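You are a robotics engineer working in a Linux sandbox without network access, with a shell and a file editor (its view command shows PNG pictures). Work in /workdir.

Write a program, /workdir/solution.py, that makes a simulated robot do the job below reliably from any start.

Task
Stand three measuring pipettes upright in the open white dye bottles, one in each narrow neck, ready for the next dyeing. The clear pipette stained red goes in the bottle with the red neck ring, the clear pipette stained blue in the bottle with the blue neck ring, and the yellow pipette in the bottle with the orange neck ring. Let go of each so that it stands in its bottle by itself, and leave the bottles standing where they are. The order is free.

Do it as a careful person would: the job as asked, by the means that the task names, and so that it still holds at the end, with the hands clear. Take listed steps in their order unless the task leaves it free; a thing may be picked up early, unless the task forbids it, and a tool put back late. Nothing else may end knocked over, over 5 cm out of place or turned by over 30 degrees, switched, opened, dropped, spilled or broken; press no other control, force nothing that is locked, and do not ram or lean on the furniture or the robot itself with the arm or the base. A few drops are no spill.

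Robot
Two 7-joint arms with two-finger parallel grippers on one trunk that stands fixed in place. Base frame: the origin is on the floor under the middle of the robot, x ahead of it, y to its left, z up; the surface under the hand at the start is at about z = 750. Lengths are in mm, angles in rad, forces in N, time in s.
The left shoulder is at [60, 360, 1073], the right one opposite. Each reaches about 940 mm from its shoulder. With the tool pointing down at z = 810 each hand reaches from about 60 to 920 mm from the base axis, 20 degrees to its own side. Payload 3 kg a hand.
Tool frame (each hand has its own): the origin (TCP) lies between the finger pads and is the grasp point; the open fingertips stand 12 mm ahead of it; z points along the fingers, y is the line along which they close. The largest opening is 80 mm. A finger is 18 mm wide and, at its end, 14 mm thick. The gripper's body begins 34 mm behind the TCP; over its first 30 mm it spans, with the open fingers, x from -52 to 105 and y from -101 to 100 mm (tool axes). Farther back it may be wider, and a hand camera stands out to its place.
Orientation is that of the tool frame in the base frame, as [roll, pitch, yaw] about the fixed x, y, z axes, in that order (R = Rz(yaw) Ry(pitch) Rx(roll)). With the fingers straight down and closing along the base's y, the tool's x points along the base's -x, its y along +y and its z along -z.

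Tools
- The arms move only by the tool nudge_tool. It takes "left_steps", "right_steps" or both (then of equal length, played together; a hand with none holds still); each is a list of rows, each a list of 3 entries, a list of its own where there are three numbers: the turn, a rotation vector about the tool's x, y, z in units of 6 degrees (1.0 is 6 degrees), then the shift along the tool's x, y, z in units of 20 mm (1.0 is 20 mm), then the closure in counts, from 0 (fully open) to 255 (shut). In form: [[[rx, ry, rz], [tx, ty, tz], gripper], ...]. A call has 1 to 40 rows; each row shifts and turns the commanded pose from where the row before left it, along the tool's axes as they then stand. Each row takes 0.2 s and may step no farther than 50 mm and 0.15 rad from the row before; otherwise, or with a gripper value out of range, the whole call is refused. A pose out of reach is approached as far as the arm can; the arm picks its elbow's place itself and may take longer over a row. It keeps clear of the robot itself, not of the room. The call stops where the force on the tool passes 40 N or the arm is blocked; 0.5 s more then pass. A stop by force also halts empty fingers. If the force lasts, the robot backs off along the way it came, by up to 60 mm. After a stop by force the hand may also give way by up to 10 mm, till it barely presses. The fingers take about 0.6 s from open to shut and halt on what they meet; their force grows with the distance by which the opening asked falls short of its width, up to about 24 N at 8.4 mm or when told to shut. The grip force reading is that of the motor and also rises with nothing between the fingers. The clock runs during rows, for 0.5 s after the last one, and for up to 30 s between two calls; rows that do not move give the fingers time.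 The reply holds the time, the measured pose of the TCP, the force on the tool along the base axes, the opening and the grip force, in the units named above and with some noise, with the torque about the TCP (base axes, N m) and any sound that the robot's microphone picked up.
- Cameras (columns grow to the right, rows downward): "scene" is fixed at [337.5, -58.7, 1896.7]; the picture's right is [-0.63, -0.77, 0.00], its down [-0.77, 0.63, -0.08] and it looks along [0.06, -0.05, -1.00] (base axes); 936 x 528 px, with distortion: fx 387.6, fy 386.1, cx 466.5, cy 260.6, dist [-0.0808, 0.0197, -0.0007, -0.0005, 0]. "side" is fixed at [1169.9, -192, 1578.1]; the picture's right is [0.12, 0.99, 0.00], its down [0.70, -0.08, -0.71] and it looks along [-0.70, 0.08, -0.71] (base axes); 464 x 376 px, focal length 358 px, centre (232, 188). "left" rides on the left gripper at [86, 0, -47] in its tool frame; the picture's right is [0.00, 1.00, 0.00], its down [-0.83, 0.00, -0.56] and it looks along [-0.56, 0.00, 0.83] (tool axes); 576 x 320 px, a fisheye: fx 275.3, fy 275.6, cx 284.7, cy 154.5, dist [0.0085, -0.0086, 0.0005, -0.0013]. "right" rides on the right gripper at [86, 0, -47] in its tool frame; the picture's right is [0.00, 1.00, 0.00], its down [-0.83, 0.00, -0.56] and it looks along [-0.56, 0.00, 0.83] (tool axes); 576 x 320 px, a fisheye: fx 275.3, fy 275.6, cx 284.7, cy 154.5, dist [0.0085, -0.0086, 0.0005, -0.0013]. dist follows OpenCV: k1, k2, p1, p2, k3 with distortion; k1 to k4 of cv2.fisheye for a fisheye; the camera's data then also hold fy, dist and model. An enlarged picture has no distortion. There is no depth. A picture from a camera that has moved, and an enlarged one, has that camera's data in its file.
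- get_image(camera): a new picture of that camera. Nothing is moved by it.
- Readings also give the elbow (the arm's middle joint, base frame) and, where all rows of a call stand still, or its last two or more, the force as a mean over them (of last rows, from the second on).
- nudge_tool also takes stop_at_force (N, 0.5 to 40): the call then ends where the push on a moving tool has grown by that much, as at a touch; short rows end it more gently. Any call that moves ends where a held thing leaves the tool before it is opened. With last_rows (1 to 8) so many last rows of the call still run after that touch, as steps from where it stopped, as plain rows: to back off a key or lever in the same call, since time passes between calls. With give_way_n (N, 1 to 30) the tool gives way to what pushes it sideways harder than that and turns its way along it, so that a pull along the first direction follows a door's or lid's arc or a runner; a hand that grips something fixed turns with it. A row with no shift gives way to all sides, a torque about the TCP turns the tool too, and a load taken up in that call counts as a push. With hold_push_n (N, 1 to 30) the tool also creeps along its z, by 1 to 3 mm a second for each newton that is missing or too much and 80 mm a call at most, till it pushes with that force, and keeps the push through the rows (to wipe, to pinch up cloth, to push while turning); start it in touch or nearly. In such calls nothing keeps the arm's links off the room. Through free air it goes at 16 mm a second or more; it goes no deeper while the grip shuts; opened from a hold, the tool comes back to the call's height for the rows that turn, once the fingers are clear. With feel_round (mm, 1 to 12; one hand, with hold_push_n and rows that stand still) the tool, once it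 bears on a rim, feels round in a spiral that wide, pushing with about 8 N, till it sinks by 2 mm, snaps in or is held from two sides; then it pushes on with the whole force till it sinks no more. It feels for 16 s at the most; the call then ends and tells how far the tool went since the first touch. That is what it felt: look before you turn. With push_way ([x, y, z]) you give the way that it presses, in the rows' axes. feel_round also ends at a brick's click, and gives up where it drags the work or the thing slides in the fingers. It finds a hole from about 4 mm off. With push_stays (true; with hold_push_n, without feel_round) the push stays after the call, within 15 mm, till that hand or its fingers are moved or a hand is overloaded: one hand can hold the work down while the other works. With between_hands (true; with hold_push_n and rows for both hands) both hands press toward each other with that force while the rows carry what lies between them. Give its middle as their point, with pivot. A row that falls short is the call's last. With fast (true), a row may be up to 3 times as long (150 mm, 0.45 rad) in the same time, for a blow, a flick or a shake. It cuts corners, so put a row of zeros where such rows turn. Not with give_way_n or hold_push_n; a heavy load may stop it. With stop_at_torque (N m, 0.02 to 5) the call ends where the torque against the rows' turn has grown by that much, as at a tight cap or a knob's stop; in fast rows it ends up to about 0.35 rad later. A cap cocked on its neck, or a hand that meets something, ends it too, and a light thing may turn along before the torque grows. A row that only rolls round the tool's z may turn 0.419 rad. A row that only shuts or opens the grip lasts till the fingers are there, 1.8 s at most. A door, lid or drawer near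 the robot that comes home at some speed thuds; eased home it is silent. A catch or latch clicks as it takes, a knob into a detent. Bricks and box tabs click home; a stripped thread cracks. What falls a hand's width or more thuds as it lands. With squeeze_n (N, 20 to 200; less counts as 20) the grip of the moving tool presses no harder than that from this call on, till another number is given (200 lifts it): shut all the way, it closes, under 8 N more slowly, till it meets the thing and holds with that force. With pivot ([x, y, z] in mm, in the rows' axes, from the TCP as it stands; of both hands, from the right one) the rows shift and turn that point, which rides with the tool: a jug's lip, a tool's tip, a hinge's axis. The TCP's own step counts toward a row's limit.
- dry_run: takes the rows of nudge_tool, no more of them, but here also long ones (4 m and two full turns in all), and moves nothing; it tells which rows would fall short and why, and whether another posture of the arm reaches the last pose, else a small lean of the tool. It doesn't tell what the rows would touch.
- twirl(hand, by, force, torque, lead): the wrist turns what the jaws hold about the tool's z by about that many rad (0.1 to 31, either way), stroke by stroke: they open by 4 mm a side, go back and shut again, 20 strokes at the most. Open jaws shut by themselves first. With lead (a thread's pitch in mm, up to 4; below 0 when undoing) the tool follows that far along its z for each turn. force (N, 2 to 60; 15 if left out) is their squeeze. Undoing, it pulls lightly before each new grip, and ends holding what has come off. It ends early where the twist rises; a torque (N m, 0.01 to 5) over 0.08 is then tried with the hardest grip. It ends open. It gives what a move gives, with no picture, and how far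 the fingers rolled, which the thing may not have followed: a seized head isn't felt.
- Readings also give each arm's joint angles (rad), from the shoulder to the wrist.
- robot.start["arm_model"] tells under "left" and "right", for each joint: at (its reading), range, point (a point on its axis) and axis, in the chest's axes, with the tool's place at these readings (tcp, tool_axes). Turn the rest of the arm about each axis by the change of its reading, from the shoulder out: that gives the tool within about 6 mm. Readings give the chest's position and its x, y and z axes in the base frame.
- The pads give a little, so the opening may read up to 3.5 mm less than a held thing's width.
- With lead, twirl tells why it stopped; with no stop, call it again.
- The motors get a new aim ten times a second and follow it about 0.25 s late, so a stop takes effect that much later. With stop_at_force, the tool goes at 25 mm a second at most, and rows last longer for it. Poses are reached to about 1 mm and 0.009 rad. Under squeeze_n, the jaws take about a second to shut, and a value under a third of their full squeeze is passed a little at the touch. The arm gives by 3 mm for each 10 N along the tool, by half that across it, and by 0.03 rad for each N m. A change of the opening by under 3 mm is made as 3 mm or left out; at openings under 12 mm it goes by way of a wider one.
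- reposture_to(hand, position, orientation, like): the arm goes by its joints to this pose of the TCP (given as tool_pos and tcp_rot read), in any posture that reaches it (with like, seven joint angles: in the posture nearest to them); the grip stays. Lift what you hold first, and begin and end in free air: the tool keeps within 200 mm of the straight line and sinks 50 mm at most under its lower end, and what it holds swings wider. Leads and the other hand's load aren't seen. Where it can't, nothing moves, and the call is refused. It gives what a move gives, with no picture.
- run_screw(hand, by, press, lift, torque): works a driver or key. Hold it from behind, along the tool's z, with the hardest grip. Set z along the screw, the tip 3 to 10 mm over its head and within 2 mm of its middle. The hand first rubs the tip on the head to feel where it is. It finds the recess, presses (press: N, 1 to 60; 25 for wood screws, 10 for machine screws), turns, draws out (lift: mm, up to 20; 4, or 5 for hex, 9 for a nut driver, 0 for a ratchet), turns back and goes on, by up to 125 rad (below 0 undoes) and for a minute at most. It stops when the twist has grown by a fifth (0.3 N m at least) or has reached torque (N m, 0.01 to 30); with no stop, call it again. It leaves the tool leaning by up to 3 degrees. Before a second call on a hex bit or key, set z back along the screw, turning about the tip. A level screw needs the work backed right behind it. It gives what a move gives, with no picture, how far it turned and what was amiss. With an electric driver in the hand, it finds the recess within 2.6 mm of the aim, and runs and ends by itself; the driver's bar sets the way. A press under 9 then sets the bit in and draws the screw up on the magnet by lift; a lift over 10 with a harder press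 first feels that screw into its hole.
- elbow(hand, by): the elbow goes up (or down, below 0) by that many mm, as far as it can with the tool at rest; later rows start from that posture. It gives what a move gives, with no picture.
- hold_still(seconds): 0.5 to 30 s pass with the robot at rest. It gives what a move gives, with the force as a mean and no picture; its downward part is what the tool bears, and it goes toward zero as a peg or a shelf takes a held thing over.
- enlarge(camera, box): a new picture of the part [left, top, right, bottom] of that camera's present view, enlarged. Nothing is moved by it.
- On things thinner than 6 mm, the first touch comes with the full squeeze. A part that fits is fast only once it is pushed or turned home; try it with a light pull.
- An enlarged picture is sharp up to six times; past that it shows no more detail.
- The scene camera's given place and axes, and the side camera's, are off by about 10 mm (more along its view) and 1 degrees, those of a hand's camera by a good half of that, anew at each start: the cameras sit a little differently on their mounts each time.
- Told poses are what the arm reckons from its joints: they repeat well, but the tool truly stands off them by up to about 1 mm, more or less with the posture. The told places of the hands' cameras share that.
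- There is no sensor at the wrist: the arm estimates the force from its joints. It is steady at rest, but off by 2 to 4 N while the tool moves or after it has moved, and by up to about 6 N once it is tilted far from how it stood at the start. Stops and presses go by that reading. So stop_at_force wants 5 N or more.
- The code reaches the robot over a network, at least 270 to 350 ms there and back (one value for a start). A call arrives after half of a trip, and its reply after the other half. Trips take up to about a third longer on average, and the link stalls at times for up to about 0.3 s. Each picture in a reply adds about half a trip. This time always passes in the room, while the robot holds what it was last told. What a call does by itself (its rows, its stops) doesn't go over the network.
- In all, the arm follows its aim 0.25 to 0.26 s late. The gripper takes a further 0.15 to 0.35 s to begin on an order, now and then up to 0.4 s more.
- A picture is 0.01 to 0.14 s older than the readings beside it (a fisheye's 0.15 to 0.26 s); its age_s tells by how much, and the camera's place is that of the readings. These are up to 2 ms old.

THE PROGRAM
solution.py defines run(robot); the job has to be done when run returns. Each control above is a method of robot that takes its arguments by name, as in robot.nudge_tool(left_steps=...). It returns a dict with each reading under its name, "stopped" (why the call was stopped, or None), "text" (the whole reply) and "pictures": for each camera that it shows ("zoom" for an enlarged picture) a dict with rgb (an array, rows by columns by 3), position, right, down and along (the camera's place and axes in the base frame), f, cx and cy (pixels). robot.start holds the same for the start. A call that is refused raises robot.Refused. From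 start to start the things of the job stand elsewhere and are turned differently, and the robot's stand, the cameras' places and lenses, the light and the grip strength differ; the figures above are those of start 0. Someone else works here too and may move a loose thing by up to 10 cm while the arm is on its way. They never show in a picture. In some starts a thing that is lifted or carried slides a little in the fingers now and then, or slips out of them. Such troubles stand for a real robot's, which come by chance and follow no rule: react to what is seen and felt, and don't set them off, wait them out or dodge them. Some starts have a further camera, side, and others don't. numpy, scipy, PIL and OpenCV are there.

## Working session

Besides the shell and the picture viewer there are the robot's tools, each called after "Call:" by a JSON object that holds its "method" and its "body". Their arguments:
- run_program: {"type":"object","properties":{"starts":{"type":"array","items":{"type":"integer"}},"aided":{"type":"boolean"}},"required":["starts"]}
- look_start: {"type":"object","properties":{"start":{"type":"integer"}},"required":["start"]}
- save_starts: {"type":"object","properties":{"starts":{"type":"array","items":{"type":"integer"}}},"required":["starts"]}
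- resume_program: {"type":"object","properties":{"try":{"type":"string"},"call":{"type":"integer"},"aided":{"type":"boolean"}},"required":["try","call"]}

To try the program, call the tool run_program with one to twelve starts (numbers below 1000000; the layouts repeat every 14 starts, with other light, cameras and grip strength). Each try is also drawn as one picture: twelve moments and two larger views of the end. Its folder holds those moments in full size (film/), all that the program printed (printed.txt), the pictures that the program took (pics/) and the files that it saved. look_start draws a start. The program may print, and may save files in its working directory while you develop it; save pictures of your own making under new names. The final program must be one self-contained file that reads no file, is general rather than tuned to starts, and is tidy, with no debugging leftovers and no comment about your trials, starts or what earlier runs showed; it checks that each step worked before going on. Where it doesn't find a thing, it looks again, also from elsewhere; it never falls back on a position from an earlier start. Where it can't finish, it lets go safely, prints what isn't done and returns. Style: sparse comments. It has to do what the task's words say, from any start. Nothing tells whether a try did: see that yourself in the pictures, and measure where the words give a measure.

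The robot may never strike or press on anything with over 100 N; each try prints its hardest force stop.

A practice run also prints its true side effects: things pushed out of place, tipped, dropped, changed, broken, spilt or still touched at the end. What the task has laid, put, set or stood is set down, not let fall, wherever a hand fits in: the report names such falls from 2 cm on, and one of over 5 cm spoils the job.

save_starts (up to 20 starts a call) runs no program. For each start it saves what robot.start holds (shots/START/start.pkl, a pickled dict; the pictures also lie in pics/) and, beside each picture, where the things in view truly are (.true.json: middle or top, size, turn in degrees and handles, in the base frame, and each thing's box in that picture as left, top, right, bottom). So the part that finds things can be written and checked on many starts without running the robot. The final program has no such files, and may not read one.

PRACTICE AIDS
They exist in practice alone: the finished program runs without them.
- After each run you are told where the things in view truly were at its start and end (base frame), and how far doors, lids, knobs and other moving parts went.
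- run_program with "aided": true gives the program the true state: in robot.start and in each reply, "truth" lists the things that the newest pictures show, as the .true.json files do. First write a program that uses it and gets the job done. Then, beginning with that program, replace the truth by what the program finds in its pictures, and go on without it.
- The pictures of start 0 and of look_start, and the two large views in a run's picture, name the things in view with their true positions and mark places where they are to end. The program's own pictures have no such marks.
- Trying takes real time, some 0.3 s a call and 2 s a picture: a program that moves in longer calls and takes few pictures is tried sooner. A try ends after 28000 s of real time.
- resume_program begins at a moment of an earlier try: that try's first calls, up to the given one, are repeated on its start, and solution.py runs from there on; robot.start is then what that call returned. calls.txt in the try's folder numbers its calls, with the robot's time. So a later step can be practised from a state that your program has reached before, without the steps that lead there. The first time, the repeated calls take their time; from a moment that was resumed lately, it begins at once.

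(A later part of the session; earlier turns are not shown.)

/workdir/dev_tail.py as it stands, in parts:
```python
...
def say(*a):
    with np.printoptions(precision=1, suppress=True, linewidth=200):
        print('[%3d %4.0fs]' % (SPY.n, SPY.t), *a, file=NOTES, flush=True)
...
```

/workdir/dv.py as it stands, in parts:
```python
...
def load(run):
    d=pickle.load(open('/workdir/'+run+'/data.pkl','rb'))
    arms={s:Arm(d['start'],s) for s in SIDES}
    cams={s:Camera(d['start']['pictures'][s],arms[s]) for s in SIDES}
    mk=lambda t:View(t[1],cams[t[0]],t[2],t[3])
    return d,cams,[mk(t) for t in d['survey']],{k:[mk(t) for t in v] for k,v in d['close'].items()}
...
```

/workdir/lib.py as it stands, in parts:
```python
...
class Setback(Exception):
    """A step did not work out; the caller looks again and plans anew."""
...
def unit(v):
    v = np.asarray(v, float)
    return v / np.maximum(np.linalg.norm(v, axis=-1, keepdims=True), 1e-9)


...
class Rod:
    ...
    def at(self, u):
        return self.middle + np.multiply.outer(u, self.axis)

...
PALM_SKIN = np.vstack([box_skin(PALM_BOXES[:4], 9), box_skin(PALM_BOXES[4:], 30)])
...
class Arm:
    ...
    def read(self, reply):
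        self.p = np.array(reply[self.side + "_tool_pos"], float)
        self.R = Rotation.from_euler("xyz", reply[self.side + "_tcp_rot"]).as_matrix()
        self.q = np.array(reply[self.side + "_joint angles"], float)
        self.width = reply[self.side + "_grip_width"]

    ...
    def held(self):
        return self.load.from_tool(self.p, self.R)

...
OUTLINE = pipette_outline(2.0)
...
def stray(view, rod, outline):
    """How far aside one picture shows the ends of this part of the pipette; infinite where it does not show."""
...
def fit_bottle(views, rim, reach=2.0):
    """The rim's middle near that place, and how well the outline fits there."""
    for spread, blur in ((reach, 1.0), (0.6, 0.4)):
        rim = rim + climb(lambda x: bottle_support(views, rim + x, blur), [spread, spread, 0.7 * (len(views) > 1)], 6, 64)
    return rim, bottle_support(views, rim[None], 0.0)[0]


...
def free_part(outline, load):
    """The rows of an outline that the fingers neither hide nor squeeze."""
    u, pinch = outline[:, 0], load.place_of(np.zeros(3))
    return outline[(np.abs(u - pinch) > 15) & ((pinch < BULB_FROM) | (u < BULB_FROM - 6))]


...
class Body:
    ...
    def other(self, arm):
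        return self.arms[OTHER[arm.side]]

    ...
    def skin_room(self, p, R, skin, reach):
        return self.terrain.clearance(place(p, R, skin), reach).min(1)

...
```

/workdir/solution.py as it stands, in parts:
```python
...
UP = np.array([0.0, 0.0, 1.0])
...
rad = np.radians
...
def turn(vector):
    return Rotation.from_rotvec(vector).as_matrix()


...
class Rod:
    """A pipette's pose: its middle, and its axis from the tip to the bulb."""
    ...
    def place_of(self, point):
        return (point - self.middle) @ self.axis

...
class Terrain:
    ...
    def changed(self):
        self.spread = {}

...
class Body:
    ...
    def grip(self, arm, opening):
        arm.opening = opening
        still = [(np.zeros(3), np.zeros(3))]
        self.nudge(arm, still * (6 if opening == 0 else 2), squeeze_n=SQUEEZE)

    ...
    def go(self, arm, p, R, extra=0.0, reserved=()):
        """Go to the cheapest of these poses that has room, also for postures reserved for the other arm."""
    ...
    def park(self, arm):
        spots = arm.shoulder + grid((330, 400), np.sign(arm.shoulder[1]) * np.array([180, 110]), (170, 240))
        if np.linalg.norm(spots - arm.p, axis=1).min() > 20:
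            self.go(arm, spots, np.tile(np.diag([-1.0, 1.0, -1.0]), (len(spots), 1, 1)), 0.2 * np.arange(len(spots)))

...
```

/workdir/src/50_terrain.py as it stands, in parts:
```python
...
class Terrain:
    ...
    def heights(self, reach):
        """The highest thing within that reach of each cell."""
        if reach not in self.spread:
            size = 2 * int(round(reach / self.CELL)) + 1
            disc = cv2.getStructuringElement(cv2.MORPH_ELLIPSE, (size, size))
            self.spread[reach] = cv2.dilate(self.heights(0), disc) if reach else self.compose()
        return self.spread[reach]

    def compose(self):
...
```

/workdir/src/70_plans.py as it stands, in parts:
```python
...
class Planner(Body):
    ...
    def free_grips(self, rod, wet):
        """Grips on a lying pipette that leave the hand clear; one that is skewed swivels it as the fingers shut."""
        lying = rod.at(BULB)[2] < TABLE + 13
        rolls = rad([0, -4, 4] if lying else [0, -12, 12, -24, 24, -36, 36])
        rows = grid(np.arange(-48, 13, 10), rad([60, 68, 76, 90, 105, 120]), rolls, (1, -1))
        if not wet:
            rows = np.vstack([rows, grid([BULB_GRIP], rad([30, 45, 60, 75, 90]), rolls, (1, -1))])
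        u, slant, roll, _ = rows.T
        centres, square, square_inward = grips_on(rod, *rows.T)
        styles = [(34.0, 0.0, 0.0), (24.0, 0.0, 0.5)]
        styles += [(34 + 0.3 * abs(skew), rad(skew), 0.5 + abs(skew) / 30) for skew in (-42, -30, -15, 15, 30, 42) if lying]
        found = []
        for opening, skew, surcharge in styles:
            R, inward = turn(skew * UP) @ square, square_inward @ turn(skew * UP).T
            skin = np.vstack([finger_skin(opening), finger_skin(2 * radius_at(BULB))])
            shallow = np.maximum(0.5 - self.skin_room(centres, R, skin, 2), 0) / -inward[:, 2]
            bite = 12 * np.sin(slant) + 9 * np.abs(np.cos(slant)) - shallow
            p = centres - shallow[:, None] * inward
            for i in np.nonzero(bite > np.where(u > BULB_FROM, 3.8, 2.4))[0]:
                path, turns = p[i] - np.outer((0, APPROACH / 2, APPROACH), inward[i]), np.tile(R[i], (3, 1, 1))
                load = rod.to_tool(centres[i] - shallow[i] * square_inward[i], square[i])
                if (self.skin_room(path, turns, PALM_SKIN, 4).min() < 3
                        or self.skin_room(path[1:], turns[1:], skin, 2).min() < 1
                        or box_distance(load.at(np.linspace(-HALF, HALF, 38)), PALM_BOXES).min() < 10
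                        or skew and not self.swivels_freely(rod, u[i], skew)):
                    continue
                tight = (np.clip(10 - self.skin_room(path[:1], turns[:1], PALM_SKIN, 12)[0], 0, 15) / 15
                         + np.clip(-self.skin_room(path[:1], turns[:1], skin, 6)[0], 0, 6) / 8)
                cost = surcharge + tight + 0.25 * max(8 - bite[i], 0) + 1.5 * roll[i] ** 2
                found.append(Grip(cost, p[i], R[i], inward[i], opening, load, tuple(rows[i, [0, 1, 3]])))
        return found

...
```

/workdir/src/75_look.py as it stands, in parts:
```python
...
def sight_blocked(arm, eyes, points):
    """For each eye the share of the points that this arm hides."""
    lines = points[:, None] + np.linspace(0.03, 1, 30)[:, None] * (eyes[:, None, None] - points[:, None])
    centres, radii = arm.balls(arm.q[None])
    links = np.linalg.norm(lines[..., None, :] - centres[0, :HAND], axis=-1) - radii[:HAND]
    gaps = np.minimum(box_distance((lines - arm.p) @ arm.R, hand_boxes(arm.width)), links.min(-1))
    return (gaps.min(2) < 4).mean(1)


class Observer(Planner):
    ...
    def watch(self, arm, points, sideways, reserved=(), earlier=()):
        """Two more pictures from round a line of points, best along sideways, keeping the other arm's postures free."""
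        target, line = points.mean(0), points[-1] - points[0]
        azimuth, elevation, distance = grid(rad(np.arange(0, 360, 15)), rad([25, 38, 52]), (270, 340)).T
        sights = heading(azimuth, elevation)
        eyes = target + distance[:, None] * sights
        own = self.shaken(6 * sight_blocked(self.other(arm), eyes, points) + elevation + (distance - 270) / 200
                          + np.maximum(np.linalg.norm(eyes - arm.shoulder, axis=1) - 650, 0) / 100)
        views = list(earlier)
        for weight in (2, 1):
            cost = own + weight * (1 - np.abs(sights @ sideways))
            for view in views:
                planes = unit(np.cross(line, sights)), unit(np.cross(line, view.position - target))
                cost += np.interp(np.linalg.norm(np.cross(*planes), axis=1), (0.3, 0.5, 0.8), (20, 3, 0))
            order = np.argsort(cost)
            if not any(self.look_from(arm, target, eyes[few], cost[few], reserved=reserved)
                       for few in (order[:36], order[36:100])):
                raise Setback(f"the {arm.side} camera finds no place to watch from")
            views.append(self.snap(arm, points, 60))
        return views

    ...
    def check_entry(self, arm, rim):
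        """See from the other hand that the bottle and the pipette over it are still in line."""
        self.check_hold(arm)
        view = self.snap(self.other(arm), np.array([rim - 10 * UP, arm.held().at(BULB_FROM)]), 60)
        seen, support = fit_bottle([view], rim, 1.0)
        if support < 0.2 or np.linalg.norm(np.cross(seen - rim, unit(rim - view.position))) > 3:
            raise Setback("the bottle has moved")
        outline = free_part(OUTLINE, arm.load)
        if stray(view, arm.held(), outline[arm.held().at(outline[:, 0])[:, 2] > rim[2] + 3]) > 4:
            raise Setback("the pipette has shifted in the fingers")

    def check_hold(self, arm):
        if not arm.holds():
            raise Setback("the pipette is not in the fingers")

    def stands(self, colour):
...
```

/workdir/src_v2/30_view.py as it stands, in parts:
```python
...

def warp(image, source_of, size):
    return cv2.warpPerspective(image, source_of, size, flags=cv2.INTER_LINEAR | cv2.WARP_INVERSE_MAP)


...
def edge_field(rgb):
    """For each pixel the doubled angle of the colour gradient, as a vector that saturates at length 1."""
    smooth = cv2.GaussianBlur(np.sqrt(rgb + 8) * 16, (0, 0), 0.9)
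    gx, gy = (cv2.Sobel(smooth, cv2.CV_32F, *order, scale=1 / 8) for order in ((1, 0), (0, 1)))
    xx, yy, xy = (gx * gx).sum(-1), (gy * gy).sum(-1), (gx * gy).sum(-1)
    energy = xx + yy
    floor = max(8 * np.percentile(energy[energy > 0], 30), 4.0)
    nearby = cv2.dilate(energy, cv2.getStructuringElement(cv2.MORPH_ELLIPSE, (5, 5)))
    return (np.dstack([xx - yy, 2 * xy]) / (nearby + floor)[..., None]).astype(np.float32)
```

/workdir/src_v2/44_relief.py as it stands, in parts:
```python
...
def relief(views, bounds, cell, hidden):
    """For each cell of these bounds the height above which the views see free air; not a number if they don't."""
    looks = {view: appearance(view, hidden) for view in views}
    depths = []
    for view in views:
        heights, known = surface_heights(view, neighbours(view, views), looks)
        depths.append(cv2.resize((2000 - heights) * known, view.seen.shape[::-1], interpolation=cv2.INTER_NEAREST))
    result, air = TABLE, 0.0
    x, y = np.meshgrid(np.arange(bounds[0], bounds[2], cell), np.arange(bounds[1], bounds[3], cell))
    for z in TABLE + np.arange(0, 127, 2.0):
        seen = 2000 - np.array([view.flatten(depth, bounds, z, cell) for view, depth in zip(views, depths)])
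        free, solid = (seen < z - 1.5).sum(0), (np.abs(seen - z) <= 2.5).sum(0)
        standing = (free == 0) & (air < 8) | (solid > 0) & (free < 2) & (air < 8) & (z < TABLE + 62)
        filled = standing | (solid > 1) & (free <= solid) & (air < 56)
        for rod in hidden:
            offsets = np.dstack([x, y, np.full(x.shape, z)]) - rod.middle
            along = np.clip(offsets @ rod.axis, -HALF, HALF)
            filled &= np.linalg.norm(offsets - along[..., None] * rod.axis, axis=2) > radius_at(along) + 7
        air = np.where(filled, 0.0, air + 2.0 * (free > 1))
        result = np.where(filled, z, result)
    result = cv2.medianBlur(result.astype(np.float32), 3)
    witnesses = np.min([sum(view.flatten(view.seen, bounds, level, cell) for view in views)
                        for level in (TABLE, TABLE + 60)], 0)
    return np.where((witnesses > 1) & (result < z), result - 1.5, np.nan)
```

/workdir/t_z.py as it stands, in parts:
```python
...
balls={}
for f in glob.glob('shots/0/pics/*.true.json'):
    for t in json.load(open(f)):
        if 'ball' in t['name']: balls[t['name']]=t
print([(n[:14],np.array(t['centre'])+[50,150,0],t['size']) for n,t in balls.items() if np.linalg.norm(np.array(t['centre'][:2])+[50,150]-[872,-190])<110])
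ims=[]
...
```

View /workdir/v/a.png

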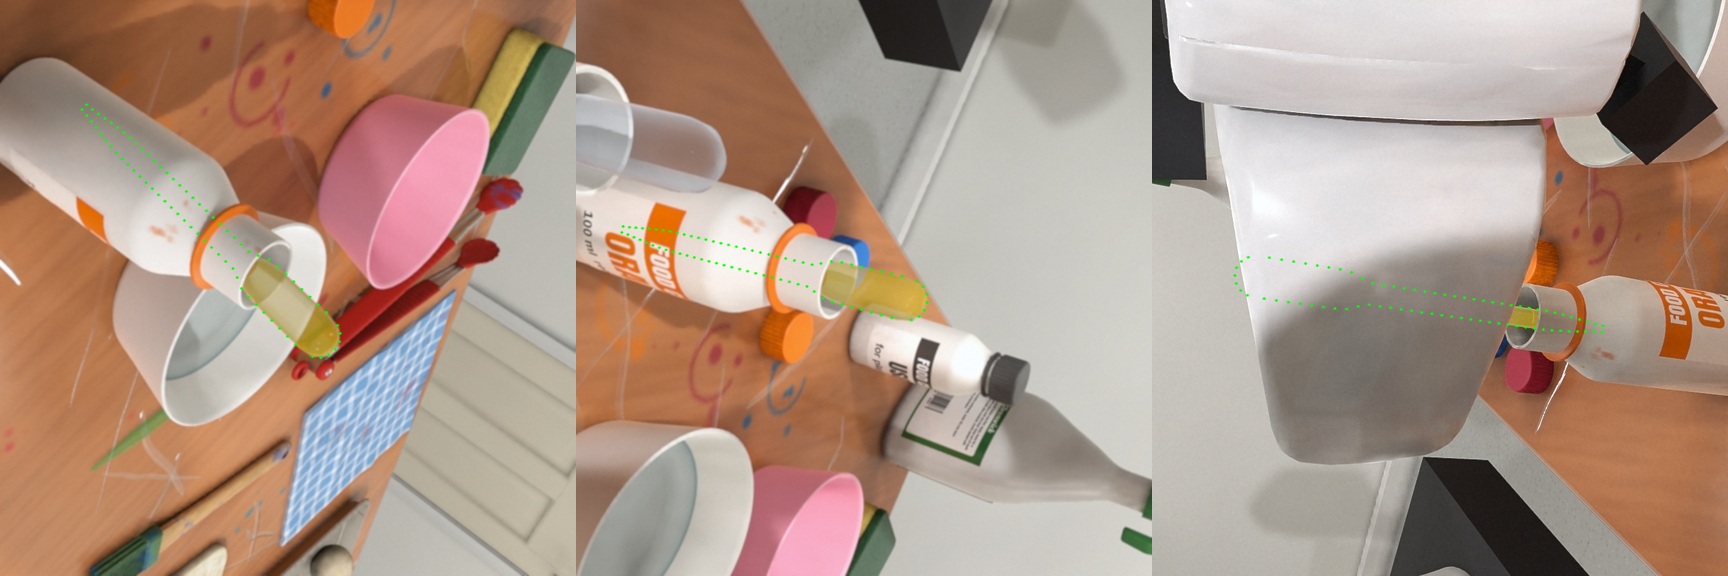

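```bash
cd /workdir; export OMP_NUM_THREADS=1 OPENBLAS_NUM_THREADS=1; python - <<'E'
s=open('t_z.py').read()
a=s.index("for f in glob.glob('shots"); b=s.index("print([(n[:14]")
s=s[:a]+'''for f in glob.glob('runs/019_start29/log_*_rods.pkl'):
    for v in pickle.load(open(f,'rb'))['views']:
        for t in v['truth'] or []:
            if 'ball' in t['name']: balls[t['name']+str(round(t['centre'][0]/10))]=dict(t,centre=np.array(t['centre'])-[100,150,0])
'''+s[b:]
open('t_z.py','w').write(s)
E
python t_z.py
```

```text
[('all-blue dough', array([ 824., -182.,  775.]), [52.0, 50.0, 45.0]), ('speckled dough', array([ 820., -236.,  775.]), [52.0, 52.0, 45.0]), ('purple-spotted', array([ 875., -171.,  775.]), [51.0, 54.0, 44.0]), ('teal-spotted d', array([ 870., -257.,  775.]), [52.0, 51.0, 43.0]), ('blue-capped do', array([ 828., -286.,  773.]), [47.0, 47.0, 41.0]), ('plain dough ba', array([ 922., -247.,  776.]), [51.0, 49.0, 45.0]), ('red-blotched d', array([ 930., -132.,  774.]), [48.0, 46.0, 43.0])]
lowest 787.1624793420132 clear [np.float64(2.662479342013171), np.float64(-1.337520657986829)] true (np.float64(-2.3286032823606746), 'all-blue dough ball87')
lowest 781.8141823975491 clear [np.float64(2.788674998529018), np.float64(-2.972112966713212)] true (np.float64(-3.6974059754891435), 'all-blue dough ball87')
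```

View /workdir/v/a.png

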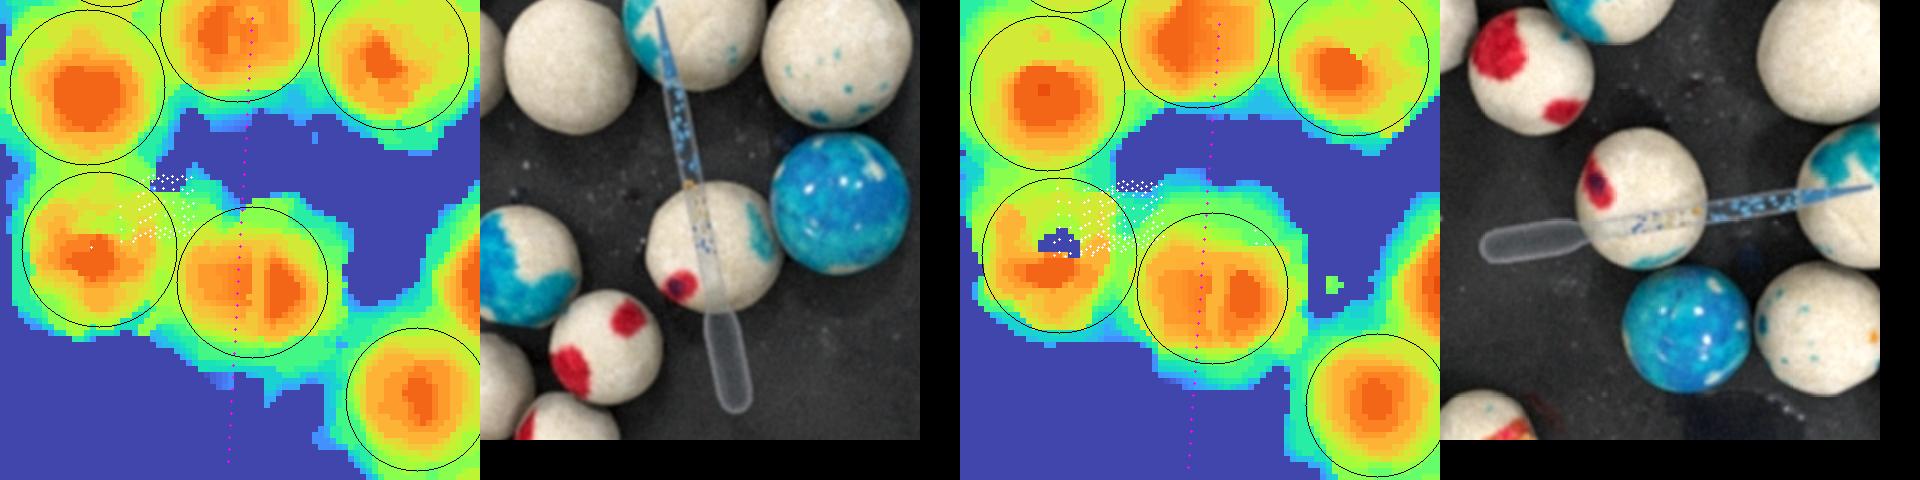

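```bash
cd /workdir; export OMP_NUM_THREADS=1 OPENBLAS_NUM_THREADS=1; python - <<'E'
p='src/44_relief.py'; s=open(p).read()
s=s.replace('''    result = cv2.medianBlur(result.astype(np.float32), 3)
''','''    result = cv2.morphologyEx(cv2.medianBlur(result.astype(np.float32), 3), cv2.MORPH_CLOSE, disc(4))
''')
open(p,'w').write(s)
p='src/30_view.py'; s=open(p).read()
s=s.replace("cv2.dilate(energy, cv2.getStructuringElement(cv2.MORPH_ELLIPSE, (5, 5)))","cv2.dilate(energy, disc(2))")
s=s.replace('''def warp(image''','''def disc(radius):
    return cv2.getStructuringElement(cv2.MORPH_ELLIPSE, (2 * radius + 1, 2 * radius + 1))


def warp(image''')
open(p,'w').write(s)
p='src/50_terrain.py'; s=open(p).read()
s=s.replace('''            size = 2 * int(round(reach / self.CELL)) + 1
            disc = cv2.getStructuringElement(cv2.MORPH_ELLIPSE, (size, size))
            self.spread[reach] = cv2.dilate(self.heights(0), disc) if reach else self.compose()
''','''            cells = round(reach / self.CELL)
            self.spread[reach] = cv2.dilate(self.heights(0), disc(cells)) if reach else self.compose()
''')
open(p,'w').write(s)
p='src/70_plans.py'; s=open(p).read()
s=s.replace('''        styles = [(34.0, 0.0, 0.0), (24.0, 0.0, 0.5)]''','''        styles = [(34.0, 0.0, 0.0), (24.0, 0.0, 0.2 if wet else 0.5)]''')
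s=s.replace('''            shallow = np.maximum(0.5 - self.skin_room(centres, R, skin, 2), 0) / -inward[:, 2]
''','''            needed, wanted = ((gap - self.skin_room(centres, R, skin, reach)) / -inward[:, 2]
                              for gap, reach in ((0.5, 2), (4, 6)))
            shallow = np.maximum(needed, np.clip(wanted, 0, 5))
''')
s=s.replace('''                tight = (np.clip(10 - self.skin_room(path[:1], turns[:1], PALM_SKIN, 12)[0], 0, 15) / 15
                         + np.clip(-self.skin_room(path[:1], turns[:1], skin, 6)[0], 0, 6) / 8)
''','''                tight = (np.clip(10 - self.skin_room(path[:1], turns[:1], PALM_SKIN, 12)[0], 0, 15) / 15
                         + np.clip(wanted[i] - shallow[i], 0, 10) / 7)
''')
open(p,'w').write(s)
p='src/75_look.py'; s=open(p).read()
s=s.replace('''    """For each eye the share of the points that this arm hides."""''','''    """For each eye and each point, whether this arm hides it."""''')
s=s.replace("    return (gaps.min(2) < 4).mean(1)","    return gaps.min(2) < 4")
s=s.replace("6 * sight_blocked(self.other(arm), eyes, points) + elevation + (distance - 270) / 200\n                          + np.maximum(","6 * sight_blocked(self.other(arm), eyes, points).mean(1) + elevation\n                          + (distance - 270) / 200 + np.maximum(")
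a=s.index("        seen, support = fit_bottle([view], rim, 1.0)"); b=s.index("    def check_hold")
s=s[:a]+'''        seen, support = fit_bottle([view], rim, 1.0)
        moved = support < 0.2 or np.linalg.norm(np.cross(seen - rim, unit(rim - view.position))) > 3
        if moved and not sight_blocked(arm, view.position[None], rim[None]).any():
            raise Setback("the bottle has moved")
        outline = free_part(OUTLINE, arm.load)
        points = arm.held().at(outline[:, 0])
        outline = outline[(points[:, 2] > rim[2] + 3) & ~sight_blocked(arm, view.position[None], points)[0]]
        if len(outline) > 20 and stray(view, arm.held(), outline) > 4:
            raise Setback("the pipette has shifted in the fingers")

'''+s[b:]
open(p,'w').write(s)
E
sed -n '1,20p' src/75_look.py; python t_plan.py runs/020_*/terr_*.pkl runs/019_*/terr_*.pkl
```

```text
# ---------------------------------------------------------------- looking for things

# For the left hand, mirrored for the right: x and y of the spot looked at, azimuth, tilt and spin of the camera.
SURVEY = ((420, 230, 0, 5, 0), (430, 20, 90, 15, 60), (780, 30, 0, 25, 20), (790, 290, 30, 12, -30),
          (600, 170, 180, 25, 120))


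def sight_blocked(arm, eyes, points):
    """For each eye and each point, whether this arm hides it."""
    lines = points[:, None] + np.linspace(0.03, 1, 30)[:, None] * (eyes[:, None, None] - points[:, None])
    centres, radii = arm.balls(arm.q[None])
    links = np.linalg.norm(lines[..., None, :] - centres[0, :HAND], axis=-1) - radii[:HAND]
    gaps = np.minimum(box_distance((lines - arm.p) @ arm.R, hand_boxes(arm.width)), links.min(-1))
    return gaps.min(2) < 4


class Observer(Planner):
    """Keeps what the hands' cameras have shown: the bottles, the terrain and the likely places of the pipettes."""
020_start100/terr_035.pkl yellow  1.8s left u=-28 a=120 flip=-1 roll=0 open=34 cost 2.26 off 12.0 | offer [459.  21. 990.] 1.61 z=[-0.64 -0.76  0.14] | take 1.04 z=[ 0.43 -0.03 -0.9 ]
020_start100/terr_089.pkl red  5.9s right u=-8 a=76 flip=1 roll=-10 open=24 cost 2.08 off 8.6 | stand d=40 1.34 z=[-0.84  0.49 -0.24] | take 0.76 z=[-0. -0. -1.]
020_start100/terr_140.pkl blue  5.8s right u=-18 a=76 flip=1 roll=-23 open=24 cost 0.76 off 5.0 | stand d=34 2.34 z=[-0.69  0.69 -0.24] | take 0.98 z=[ 0. -0. -1.]
020_start100/terr_164.pkl blue  5.6s right u=-18 a=76 flip=1 roll=-23 open=24 cost 0.46 off 5.0 | stand d=34 2.34 z=[-0.69  0.69 -0.24] | take 0.98 z=[-0.  0. -1.]
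020_start101/terr_034.pkl yellow  2.4s right u=-38 a=120 flip=-1 roll=0 open=38 cost 2.80 off 12.1 | offer [457. -37. 996.] 1.41 z=[-0.48  0.82 -0.31] | take 0.89 z=[-0.54 -0.83 -0.15]
020_start101/terr_050.pkl yellow  2.4s right u=-38 a=120 flip=-1 roll=0 open=38 cost 2.81 off 12.1 | offer [457. -37. 996.] 1.41 z=[-0.48  0.82 -0.31] | take 0.89 z=[-0.54 -0.83 -0.15]
020_start101/terr_108.pkl red  2.7s right u=-18 a=68 flip=1 roll=0 open=24 cost 0.41 off 5.0 | stand d=40 1.99 z=[-0.66  0.66 -0.37] | take 1.38 z=[-0.  0. -1.]
020_start101/terr_159.pkl blue  6.2s right u=-28 a=68 flip=1 roll=-23 open=34 cost 0.39 off 5.0 | stand d=30 2.97 z=[-0.8   0.46 -0.37] | take 1.46 z=[ 0. -0. -1.]
020_start102/terr_034.pkl yellow  0.7s left u=56 a=75 flip=1 roll=-3 open=38 cost 2.90 off 9.7 | stand d=110 0.78 z=[-0.93  0.25 -0.26]
020_start102/terr_086.pkl red  6.3s right u=-8 a=76 flip=1 roll=-10 open=24 cost 2.06 off 7.3 | stand d=40 1.34 z=[-0.84  0.49 -0.24] | take 0.76 z=[-0. -0. -1.]
020_start102/terr_137.pkl blue  6.0s right u=-18 a=76 flip=1 roll=-23 open=24 cost 0.74 off 5.0 | stand d=34 2.33 z=[-0.69  0.69 -0.24] | take 0.98 z=[ 0.  0. -1.]
020_start102/terr_178.pkl blue  4.9s right u=2 a=76 flip=1 roll=0 open=34 cost 2.38 off 9.3 | stand d=40 1.40 z=[-0.69  0.69 -0.24] | take 0.87 z=[ 0.  0. -1.]
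020_start103/terr_034.pkl yellow  0.8s left u=56 a=90 flip=1 roll=0 open=34 cost 1.32 off 6.0 | stand d=110 1.48 z=[-1.  0. -0.]
020_start103/terr_084.pkl red  4.4s right u=-18 a=76 flip=1 roll=10 open=24 cost 0.55 off 4.5 | stand d=40 1.47 z=[-0.84  0.49 -0.24] | take 0.92 z=[-0. -0. -1.]
020_start103/terr_136.pkl blue  7.1s right u=-18 a=76 flip=1 roll=0 open=34 cost 0.00 off 4.8 | stand d=34 2.95 z=[-0.84  0.49 -0.24] | take 1.64 z=[-0.  0. -1.]
020_start104/terr_035.pkl yellow  2.5s right u=56 a=75 flip=1 roll=-3 open=43 cost 4.01 off 9.9 | stand d=110 1.02 z=[-0.84  0.48 -0.26]
020_start104/terr_075.pkl red  8.5s right u=-18 a=68 flip=1 roll=-10 open=24 cost 2.27 off 9.1 | stand d=40 1.72 z=[-0.66  0.66 -0.37] | take 1.10 z=[ 0. -0. -1.]
020_start104/terr_125.pkl blue  4.8s right u=-28 a=68 flip=1 roll=-23 open=34 cost 0.39 off 5.0 | stand d=30 2.54 z=[-0.24  0.9  -0.37] | take 0.90 z=[-0.  0. -1.]
020_start105/terr_034.pkl yellow  1.4s left u=56 a=75 flip=-1 roll=0 open=34 cost 1.90 off 7.5 | stand d=110 0.30 z=[-0.93 -0.25 -0.26]
020_start105/terr_083.pkl red  5.0s right u=-8 a=76 flip=1 roll=-11 open=24 cost 1.69 off 5.3 | stand d=40 1.37 z=[-0.84  0.49 -0.24] | take 0.79 z=[-0.  0. -1.]
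020_start105/terr_133.pkl blue  5.6s right u=-18 a=76 flip=1 roll=-11 open=34 cost 0.19 off 5.0 | stand d=33 2.28 z=[-0.69  0.69 -0.24] | take 0.98 z=[ 0. -0. -1.]
020_start106/terr_035.pkl yellow 29.0s right u=-38 a=68 flip=1 roll=0 open=34 cost 1.75 off 11.4 | offer [447. -37. 997.] 1.04 z=[ 0.24  0.21 -0.95] | take 0.76 z=[-0.62 -0.53 -0.58]
020_start106/terr_093.pkl red  6.2s right u=-18 a=76 flip=1 roll=0 open=24 cost 0.57 off 5.0 | stand d=40 1.42 z=[-0.84  0.49 -0.24] | take 0.84 z=[-0. -0. -1.]
020_start106/terr_143.pkl blue  5.7s right u=-18 a=76 flip=1 roll=0 open=34 cost 0.00 off 0.1 | stand d=35 2.55 z=[-0.69  0.69 -0.24] | take 1.35 z=[-0.  0. -1.]
020_start107/terr_035.pkl yellow  0.7s left u=56 a=75 flip=1 roll=0 open=38 cost 2.97 off 7.8 | stand d=110 0.76 z=[-0.93  0.25 -0.26]
020_start107/terr_099.pkl red  3.3s right u=-18 a=76 flip=1 roll=0 open=24 cost 0.20 off 4.4 | stand d=40 1.44 z=[-0.84  0.49 -0.24] | take 0.86 z=[ 0. -0. -1.]
020_start107/terr_151.pkl blue  6.1s right u=-18 a=76 flip=1 roll=0 open=34 cost 0.00 off 2.7 | stand d=34 2.52 z=[-0.69  0.69 -0.24] | take 1.12 z=[-0.  0. -1.]
019_start29/terr_035.pkl yellow  0.8s left u=56 a=75 flip=-1 roll=0 open=34 cost 1.43 off 7.4 | stand d=110 0.33 z=[-0.93 -0.25 -0.26]
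019_start29/terr_082.pkl red  1.9s right u=-18 a=60 flip=1 roll=-11 open=24 cost 2.55 off 10.5 | stand d=39 2.63 z=[-0.61  0.61 -0.5 ] | take 2.00 z=[ 0. -0. -1.]
019_start29/terr_145.pkl blue  2.9s right u=-28 a=90 flip=-1 roll=23 open=24 cost 0.69 off 4.9 | stand d=33 3.00 z=[-0.87  0.5  -0.  ] | take 0.99 z=[ 0. -0. -1.]
019_start36/terr_034.pkl yellow 30.7s right u=-38 a=68 flip=1 roll=0 open=34 cost 1.71 off 11.4 | offer [447. -37. 997.] 1.04 z=[ 0.24  0.21 -0.95] | take 0.76 z=[-0.62 -0.53 -0.58]
019_start36/terr_092.pkl red  4.1s right u=-18 a=76 flip=1 roll=0 open=24 cost 0.25 off 5.0 | stand d=40 1.42 z=[-0.84  0.49 -0.24] | take 0.84 z=[ 0. -0. -1.]
019_start36/terr_143.pkl blue  6.3s right u=-18 a=76 flip=1 roll=0 open=34 cost 0.00 off 3.3 | stand d=33 2.48 z=[-0.69  0.69 -0.24] | take 1.05 z=[ 0. -0. -1.]
019_start39/terr_035.pkl yellow  0.8s left u=56 a=60 flip=-1 roll=-3 open=34 cost 2.55 off 11.1 | stand d=110 0.20 z=[-0.75  0.43 -0.5 ]
019_start39/terr_076.pkl red  3.9s right u=-18 a=76 flip=1 roll=0 open=24 cost 0.22 off 5.0 | stand d=40 1.42 z=[-0.84  0.49 -0.24] | take 0.84 z=[ 0. -0. -1.]
019_start39/terr_127.pkl blue  7.3s right u=-28 a=68 flip=1 roll=-11 open=34 cost 0.07 off 4.6 | stand d=30 2.80 z=[-0.46  0.8  -0.37] | take 1.14 z=[-0.  0. -1.]
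019_start41/terr_034.pkl yellow  1.1s left u=56 a=75 flip=-1 roll=0 open=34 cost 1.37 off 7.7 | stand d=110 0.33 z=[-0.93 -0.25 -0.26]
019_start41/terr_082.pkl red  1.5s right u=-18 a=60 flip=1 roll=-10 open=24 cost 2.60 off 10.7 | stand d=39 2.62 z=[-0.61  0.61 -0.5 ] | take 1.99 z=[ 0. -0. -1.]
019_start41/terr_186.pkl blue  4.0s right u=-18 a=76 flip=1 roll=-35 open=34 cost 2.91 off 6.3 | stand d=27 2.47 z=[-0.69  0.69 -0.24] | take 0.93 z=[ 0. -0. -1.]
```

```bash
cd /workdir; cat > dev_faults.py <<'E'


# ================= fault injection (development only)
import os, re
START = int(re.search(r'start(\d+)', os.getcwd()).group(1)) if re.search(r'start(\d+)', os.getcwd()) else -1
FAULTS = dict(eval(open('/workdir/faults.txt').read())).get(START, [])
NOW = [None]
def due(kind):
    for f in FAULTS:
        if f[0] == kind and f[1] == NOW[0]:
            FAULTS.remove(f); say('FAULT', f); return f
def hook(name, before=None, after=None, owner=Job):
    f = getattr(owner, name)
    def g(self, *a, **k):
        if before: before(self, *a, **k)
        r = f(self, *a, **k)
        return (after(self, r, *a, **k) or r) if after else r
    setattr(owner, name, g)
def drop(self, arm):
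    self.grip(arm, 24.0); self.grip(arm, 0)
def _place(self, colour): NOW[0] = colour
hook('place', _place)
def _located(self, rod, colour):
    f = due('rod')
    if f:
        moved = Rod(rod.middle + f[2], rod.axis, rod.score); self.sightings[colour][0] = moved; return moved
hook('locate', after=_located)
def _picked(self, arm, colour):
    if due('drop_lift'): drop(self, arm)
    f = due('drop_at')
    if f:
        p, R = np.array([f[2]], float), arm.R[None]
        R = turn(np.outer(np.linspace(-1.5, 1.5, 11), UP)) @ arm.R
        self.park(self.other(arm)); say('went', self.go(arm, np.repeat(p, 11, 0), R, np.abs(np.linspace(-1.5, 1.5, 11)))); drop(self, arm)
    f = due('slide')
    if f:
        pinch = arm.load.place_of(np.zeros(3)); ax = turn([0, rad(f[3]), 0]) @ arm.load.axis
        arm.load = Rod(arm.load.at(pinch) - (pinch + f[2]) * ax, ax)
    f = due('bottle')
    if f: self.terrain.bottles[colour] = self.terrain.bottles[colour] + f[2]; self.terrain.changed()
hook('pick', after=_picked)
def _aimed(self, way, arm, colour):
    if due('drop_aim'): drop(self, arm)
    f = due('slide_aim')
    if f:
        pinch = arm.load.place_of(np.zeros(3)); ax = turn([0, rad(f[3]), 0]) @ arm.load.axis
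        arm.load = Rod(arm.load.at(pinch) - (pinch + f[2]) * ax, ax)
    f = due('bottle_aim')
    if f: self.terrain.bottles[colour] = self.terrain.bottles[colour] + f[2]; self.terrain.changed()
hook('aim', after=_aimed)
E
cat > build.sh <<'E'
#!/bin/bash
cd /workdir
case "$1" in
  final) cat src/*.py > solution.py ;;
  faults) cat src/*.py dev_tail.py dev_faults.py > solution.py ;;
  *) cat src/*.py dev_tail.py > solution.py ;;
esac
python -m py_compile solution.py
E
cat > faults.txt <<'E'
{200: [('rod','yellow',(-30,40,0)), ('bottle','red',(60,-50,0)), ('slide','blue',12,15)],
 201: [('bottle','yellow',(50,60,0)), ('slide_aim','red',-14,0), ('bottle_aim','blue',(30,30,0))],
 202: [('drop_lift','yellow'), ('drop_lift','blue')],
 203: [('drop_at','red',(560,60,960))],
}
E
./build.sh faults; head -c 300 runs/020_start100/printed.txt
```

```text
blue pipette: the fingers met something beside the pipette
```

Call:
{"method": "run_program", "body": {"starts": [200,201,202,203], "aided": true}}

```text
start 200: the program ran to its end; ended at 717 s after 260 calls; force stops 0; side effects: none; picture: runs/023_start200/film.png
truly, at the start (base frame, mm): red-stained pipette middle [757.0, 2.0, 801.0], turned 154.0 degrees; dye bottle middle [440.0, 100.0, 808.0], turned 90.0 degrees; blue-stained pipette middle [872.0, -185.0, 800.0], turned 93.0 degrees; dye bottle middle [390.0, -50.0, 808.0], turned 90.0 degrees; yellow pipette middle [581.0, 192.0, 755.0], turned -169.0 degrees; dye bottle middle [420.0, 220.0, 808.0], turned 90.0 degrees; orange-dotted dough ball middle [605.0, -180.0, 774.0], turned 90.0 degrees; orange-flecked dough ball middle [625.0, -268.0, 774.0], turned 90.0 degrees; blue-patched dough ball middle [672.0, -251.0, 775.0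], turned 90.0 degrees; plastic bowl middle [560.0, -310.0, 780.0], turned 90.0 degrees; split dough ball middle [671.0, -119.0, 774.0], turned 90.0 degrees; plastic bowl middle [535.0, 300.0, 777.0], turned 90.0 degrees; dented dough ball middle [630.0, -379.0, 776.0], turned 90.0 degrees; blue-striped dough ball middle [776.0, -290.0, 775.0], turned 90.0 degrees; orange and pink dough ball middle [771.0, -80.0, 775.0], turned 90.0 degrees; green pipette middle [637.0, 318.0, 755.0], turned 101.0 degrees
truly, at the end (base frame, mm): red-stained pipette middle [443.0, 100.0, 828.0], turned -50.0 degrees; dye bottle middle [440.0, 100.0, 808.0], turned 90.0 degrees; blue-stained pipette middle [388.0, -48.0, 831.0], turned 4.0 degrees; dye bottle middle [390.0, -50.0, 808.0], turned 90.0 degrees; yellow pipette middle [425.0, 222.0, 827.0], turned -168.0 degrees; dye bottle middle [420.0, 220.0, 808.0], turned 90.0 degrees; lid middle [370.0, 500.0, 861.0], turned 84.0 degrees; spray bottle middle [390.0, 650.0, 885.0], turned 150.0 degrees; dye bottle middle [370.0, 500.0, 808.0], turned 84.0 degrees; unopened bag of flour middle [365.0, -690.0, 834.0], turned 82.0 degrees
truly, parts that move: red-stained pipette bulb slides from 0 (shut) to 6 (open) mm: -0 at the start, -0 to 6 on the way, -0 at the end; blue-stained pipette bulb slides from 0 (shut) to 6 (open) mm: -0 at the start, -0 to 3.3 on the way, -0 at the end; yellow pipette bulb slides from 0 (shut) to 6 (open) mm: -0 at the start, -0 to 6 on the way, -0 at the end; green pipette bulb slides from 0 (shut) to 6 (open) mm: -0 at the start, -0 to -0 on the way, -0 at the end; spray bottle trigger turns from 0 (shut) to 20 (open) degrees: -0 at the start, -0 to -0 on the way, -0 at the end
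yellow pipette: neither hand finds room for a grip on the pipette

start 201: the program ran to its end; ended at 1157 s after 415 calls; force stops 0; side effects: none; picture: runs/023_start201/film.png
truly, at the start (base frame, mm): red-stained pipette middle [707.0, -49.0, 801.0], turned 154.0 degrees; dye bottle middle [390.0, 50.0, 808.0], turned 90.0 degrees; blue-stained pipette middle [822.0, -236.0, 800.0], turned 93.0 degrees; dye bottle middle [340.0, -100.0, 808.0], turned 90.0 degrees; yellow pipette middle [315.0, 48.0, 755.0], turned -92.0 degrees; dye bottle middle [370.0, 170.0, 808.0], turned 90.0 degrees; orange-flecked dough ball middle [575.0, -318.0, 774.0], turned 90.0 degrees; orange-dotted dough ball middle [555.0, -230.0, 774.0], turned 90.0 degrees; plastic bowl middle [510.0, -360.0, 780.0], turned 90.0 degrees; blue-patched dough ball middle [622.0, -301.0, 775.0], turned 90.0 degrees; dented dough ball middle [580.0, -429.0, 776.0], turned 90.0 degrees; split dough ball middle [621.0, -169.0, 774.0], turned 90.0 degrees; green pipette middle [587.0, 268.0, 755.0], turned 101.0 degrees; plastic bowl middle [485.0, 250.0, 777.0], turned 90.0 degrees; dye brush middle [732.0, 295.0, 756.0], turned -95.0 degrees; blue-striped dough ball middle [726.0, -341.0, 775.0], turned 90.0 degrees
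truly, at the end (base frame, mm): red-stained pipette middle [393.0, 52.0, 828.0], turned 8.0 degrees; dye bottle middle [390.0, 50.0, 808.0], turned 90.0 degrees; blue-stained pipette middle [344.0, -97.0, 831.0], turned -115.0 degrees; dye bottle middle [340.0, -100.0, 808.0], turned 90.0 degrees; yellow pipette middle [371.0, 170.0, 828.0], turned -118.0 degrees; dye bottle middle [370.0, 170.0, 808.0], turned 90.0 degrees; spray bottle trigger middle [372.0, 582.0, 975.0], turned to -0.0 degrees (shut 0.0, open 20.0); lid middle [320.0, 450.0, 861.0], turned 84.0 degrees; spray bottle middle [340.0, 600.0, 885.0], turned 150.0 degrees
truly, parts that move: spray bottle trigger turns from 0 (shut) to 20 (open) degrees: -0 at the start, -0 to -0 on the way, -0 at the end; yellow pipette bulb slides from 0 (shut) to 6 (open) mm: -0 at the start, -0 to 6 on the way, -0 at the end; red-stained pipette bulb slides from 0 (shut) to 6 (open) mm: -0 at the start, -0 to 6 on the way, -0 at the end; blue-stained pipette bulb slides from 0 (shut) to 6 (open) mm: -0 at the start, -0 to 4.1 on the way, -0 at the end; green pipette bulb slides from 0 (shut) to 6 (open) mm: -0 at the start, -0 to -0 on the way, -0 at the end
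yellow pipette: the pipette does not come to rest over the neck
blue pipette: the bottle has moved

start 202: the program ran to its end; ended at 1753 s after 600 calls; force stops 0; side effects: pipette on the floor; pipette was dropped, not set down; picture: runs/023_start202/film.png
truly, at the start (base frame, mm): red-stained pipette middle [757.0, 51.0, 801.0], turned 154.0 degrees; dye bottle middle [440.0, 150.0, 808.0], turned 90.0 degrees; blue-stained pipette middle [872.0, -136.0, 800.0], turned 93.0 degrees; dye bottle middle [390.0, 0.0, 808.0], turned 90.0 degrees; yellow pipette middle [365.0, 161.0, 755.0], turned 111.0 degrees; dye bottle middle [420.0, 270.0, 808.0], turned 90.0 degrees; plastic bowl middle [535.0, 350.0, 777.0], turned 90.0 degrees; orange-dotted dough ball middle [605.0, -130.0, 774.0], turned 90.0 degrees; blue-patched dough ball middle [672.0, -201.0, 775.0], turned 90.0 degrees; orange-flecked dough ball middle [625.0, -218.0, 774.0], turned 90.0 degrees; split dough ball middle [671.0, -69.0, 774.0], turned 90.0 degrees; plastic bowl middle [560.0, -260.0, 780.0], turned 90.0 degrees; green pipette middle [637.0, 368.0, 755.0], turned 101.0 degrees; blue-striped dough ball middle [776.0, -241.0, 775.0], turned 90.0 degrees; dented dough ball middle [630.0, -329.0, 776.0], turned 90.0 degrees; speckled dough ball middle [819.0, -186.0, 775.0], turned 90.0 degrees
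truly, at the end (base frame, mm): red-stained pipette middle [443.0, 153.0, 828.0], turned 3.0 degrees; dye bottle middle [440.0, 150.0, 808.0], turned 90.0 degrees; blue-stained pipette middle [389.0, 0.0, 832.0], turned -37.0 degrees; dye bottle middle [390.0, 0.0, 808.0], turned 90.0 degrees; yellow pipette middle [107.0, 259.0, 5.0], turned 18.0 degrees; dye bottle middle [420.0, 270.0, 808.0], turned 90.0 degrees; spray bottle trigger middle [422.0, 682.0, 975.0], turned to -0.0 degrees (shut 0.0, open 20.0); lid middle [370.0, 550.0, 861.0], turned 84.0 degrees; spray bottle middle [390.0, 700.0, 885.0], turned 150.0 degrees; unopened bag of flour middle [365.0, -640.0, 834.0], turned 82.0 degrees; dye bottle middle [370.0, 550.0, 808.0], turned 84.0 degrees
truly, parts that move: spray bottle trigger turns from 0 (shut) to 20 (open) degrees: -0 at the start, -0 to -0 on the way, -0 at the end; red-stained pipette bulb slides from 0 (shut) to 6 (open) mm: -0 at the start, -0 to 6 on the way, -0 at the end; blue-stained pipette bulb slides from 0 (shut) to 6 (open) mm: -0 at the start, -0 to 2.1 on the way, -0 at the end; yellow pipette bulb slides from 0 (shut) to 6 (open) mm: -0 at the start, -0 to -0 on the way, -0 at the end; green pipette bulb slides from 0 (shut) to 6 (open) mm: -0 at the start, -0 to -0 on the way, -0 at the end; kitchen scale tare button slides from 0 (shut) to 2 (open) mm: -0 at the start, -0 to -0 on the way, -0 at the end
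yellow pipette: the pipette is not in the fingers
yellow pipette: the pipette is not in sight
yellow pipette: the pipette is not in sight
blue pipette: the pipette is not in the fingers
yellow pipette: the pipette is not in sight
yellow pipette: the pipette is not in sight
yellow pipette: the pipette is not in sight
yellow pipette: the pipette is not in sight
yellow pipette: the pipette is not in sight
yellow pipette: the pipette is not in sight
yellow pipette: the pipette is not in sight
yellow pipette: the pipette is not in sight
yellow pipette: the pipette is not in sight
Not done: the yellow pipette is not seen standing in its bottle.

start 203: the program ran to its end; ended at 811 s after 282 calls; force stops 0; side effects: none; picture: runs/023_start203/film.png
truly, at the start (base frame, mm): red-stained pipette middle [757.0, 1.0, 801.0], turned 154.0 degrees; dye bottle middle [440.0, 100.0, 808.0], turned 90.0 degrees; blue-stained pipette middle [872.0, -186.0, 800.0], turned 93.0 degrees; dye bottle middle [390.0, -50.0, 808.0], turned 90.0 degrees; yellow pipette middle [711.0, 247.0, 755.0], turned 95.0 degrees; dye bottle middle [420.0, 220.0, 808.0], turned 90.0 degrees; orange-dotted dough ball middle [605.0, -180.0, 774.0], turned 90.0 degrees; blue-patched dough ball middle [672.0, -251.0, 775.0], turned 90.0 degrees; orange-flecked dough ball middle [625.0, -268.0, 774.0], turned 90.0 degrees; split dough ball middle [671.0, -119.0, 774.0], turned 90.0 degrees; plastic bowl middle [535.0, 300.0, 777.0], turned 90.0 degrees; plastic bowl middle [560.0, -310.0, 780.0], turned 90.0 degrees; blue-striped dough ball middle [776.0, -291.0, 775.0], turned 90.0 degrees; orange and pink dough ball middle [771.0, -81.0, 775.0], turned 90.0 degrees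; all-blue dough ball middle [824.0, -183.0, 775.0], turned 90.0 degrees; speckled dough ball middle [819.0, -236.0, 775.0], turned 90.0 degrees
truly, at the end (base frame, mm): red-stained pipette middle [440.0, 103.0, 828.0], turned 142.0 degrees; dye bottle middle [440.0, 100.0, 808.0], turned 90.0 degrees; blue-stained pipette middle [390.0, -47.0, 832.0], turned -49.0 degrees; dye bottle middle [390.0, -50.0, 808.0], turned 90.0 degrees; dye bottle middle [420.0, 220.0, 808.0], turned 90.0 degrees; spray bottle trigger middle [422.0, 632.0, 975.0], turned to -0.0 degrees (shut 0.0, open 20.0); lid middle [370.0, 500.0, 861.0], turned 84.0 degrees; spray bottle middle [390.0, 650.0, 885.0], turned 150.0 degrees; unopened bag of flour middle [365.0, -690.0, 834.0], turned 82.0 degrees; dye bottle middle [370.0, 500.0, 808.0], turned 84.0 degrees
truly, parts that move: spray bottle trigger turns from 0 (shut) to 20 (open) degrees: -0 at the start, -0 to -0 on the way, -0 at the end; red-stained pipette bulb slides from 0 (shut) to 6 (open) mm: -0 at the start, -0 to 6 on the way, -0 at the end; blue-stained pipette bulb slides from 0 (shut) to 6 (open) mm: -0 at the start, -0 to 2.6 on the way, -0 at the end; yellow pipette bulb slides from 0 (shut) to 6 (open) mm: -0 at the start, -0 to 6 on the way, -0 at the end; green pipette bulb slides from 0 (shut) to 6 (open) mm: -0 at the start, -0 to -0 on the way, -0 at the end
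red pipette: the pipette is not in the fingers
red pipette: the hands have no room at the bottle
```

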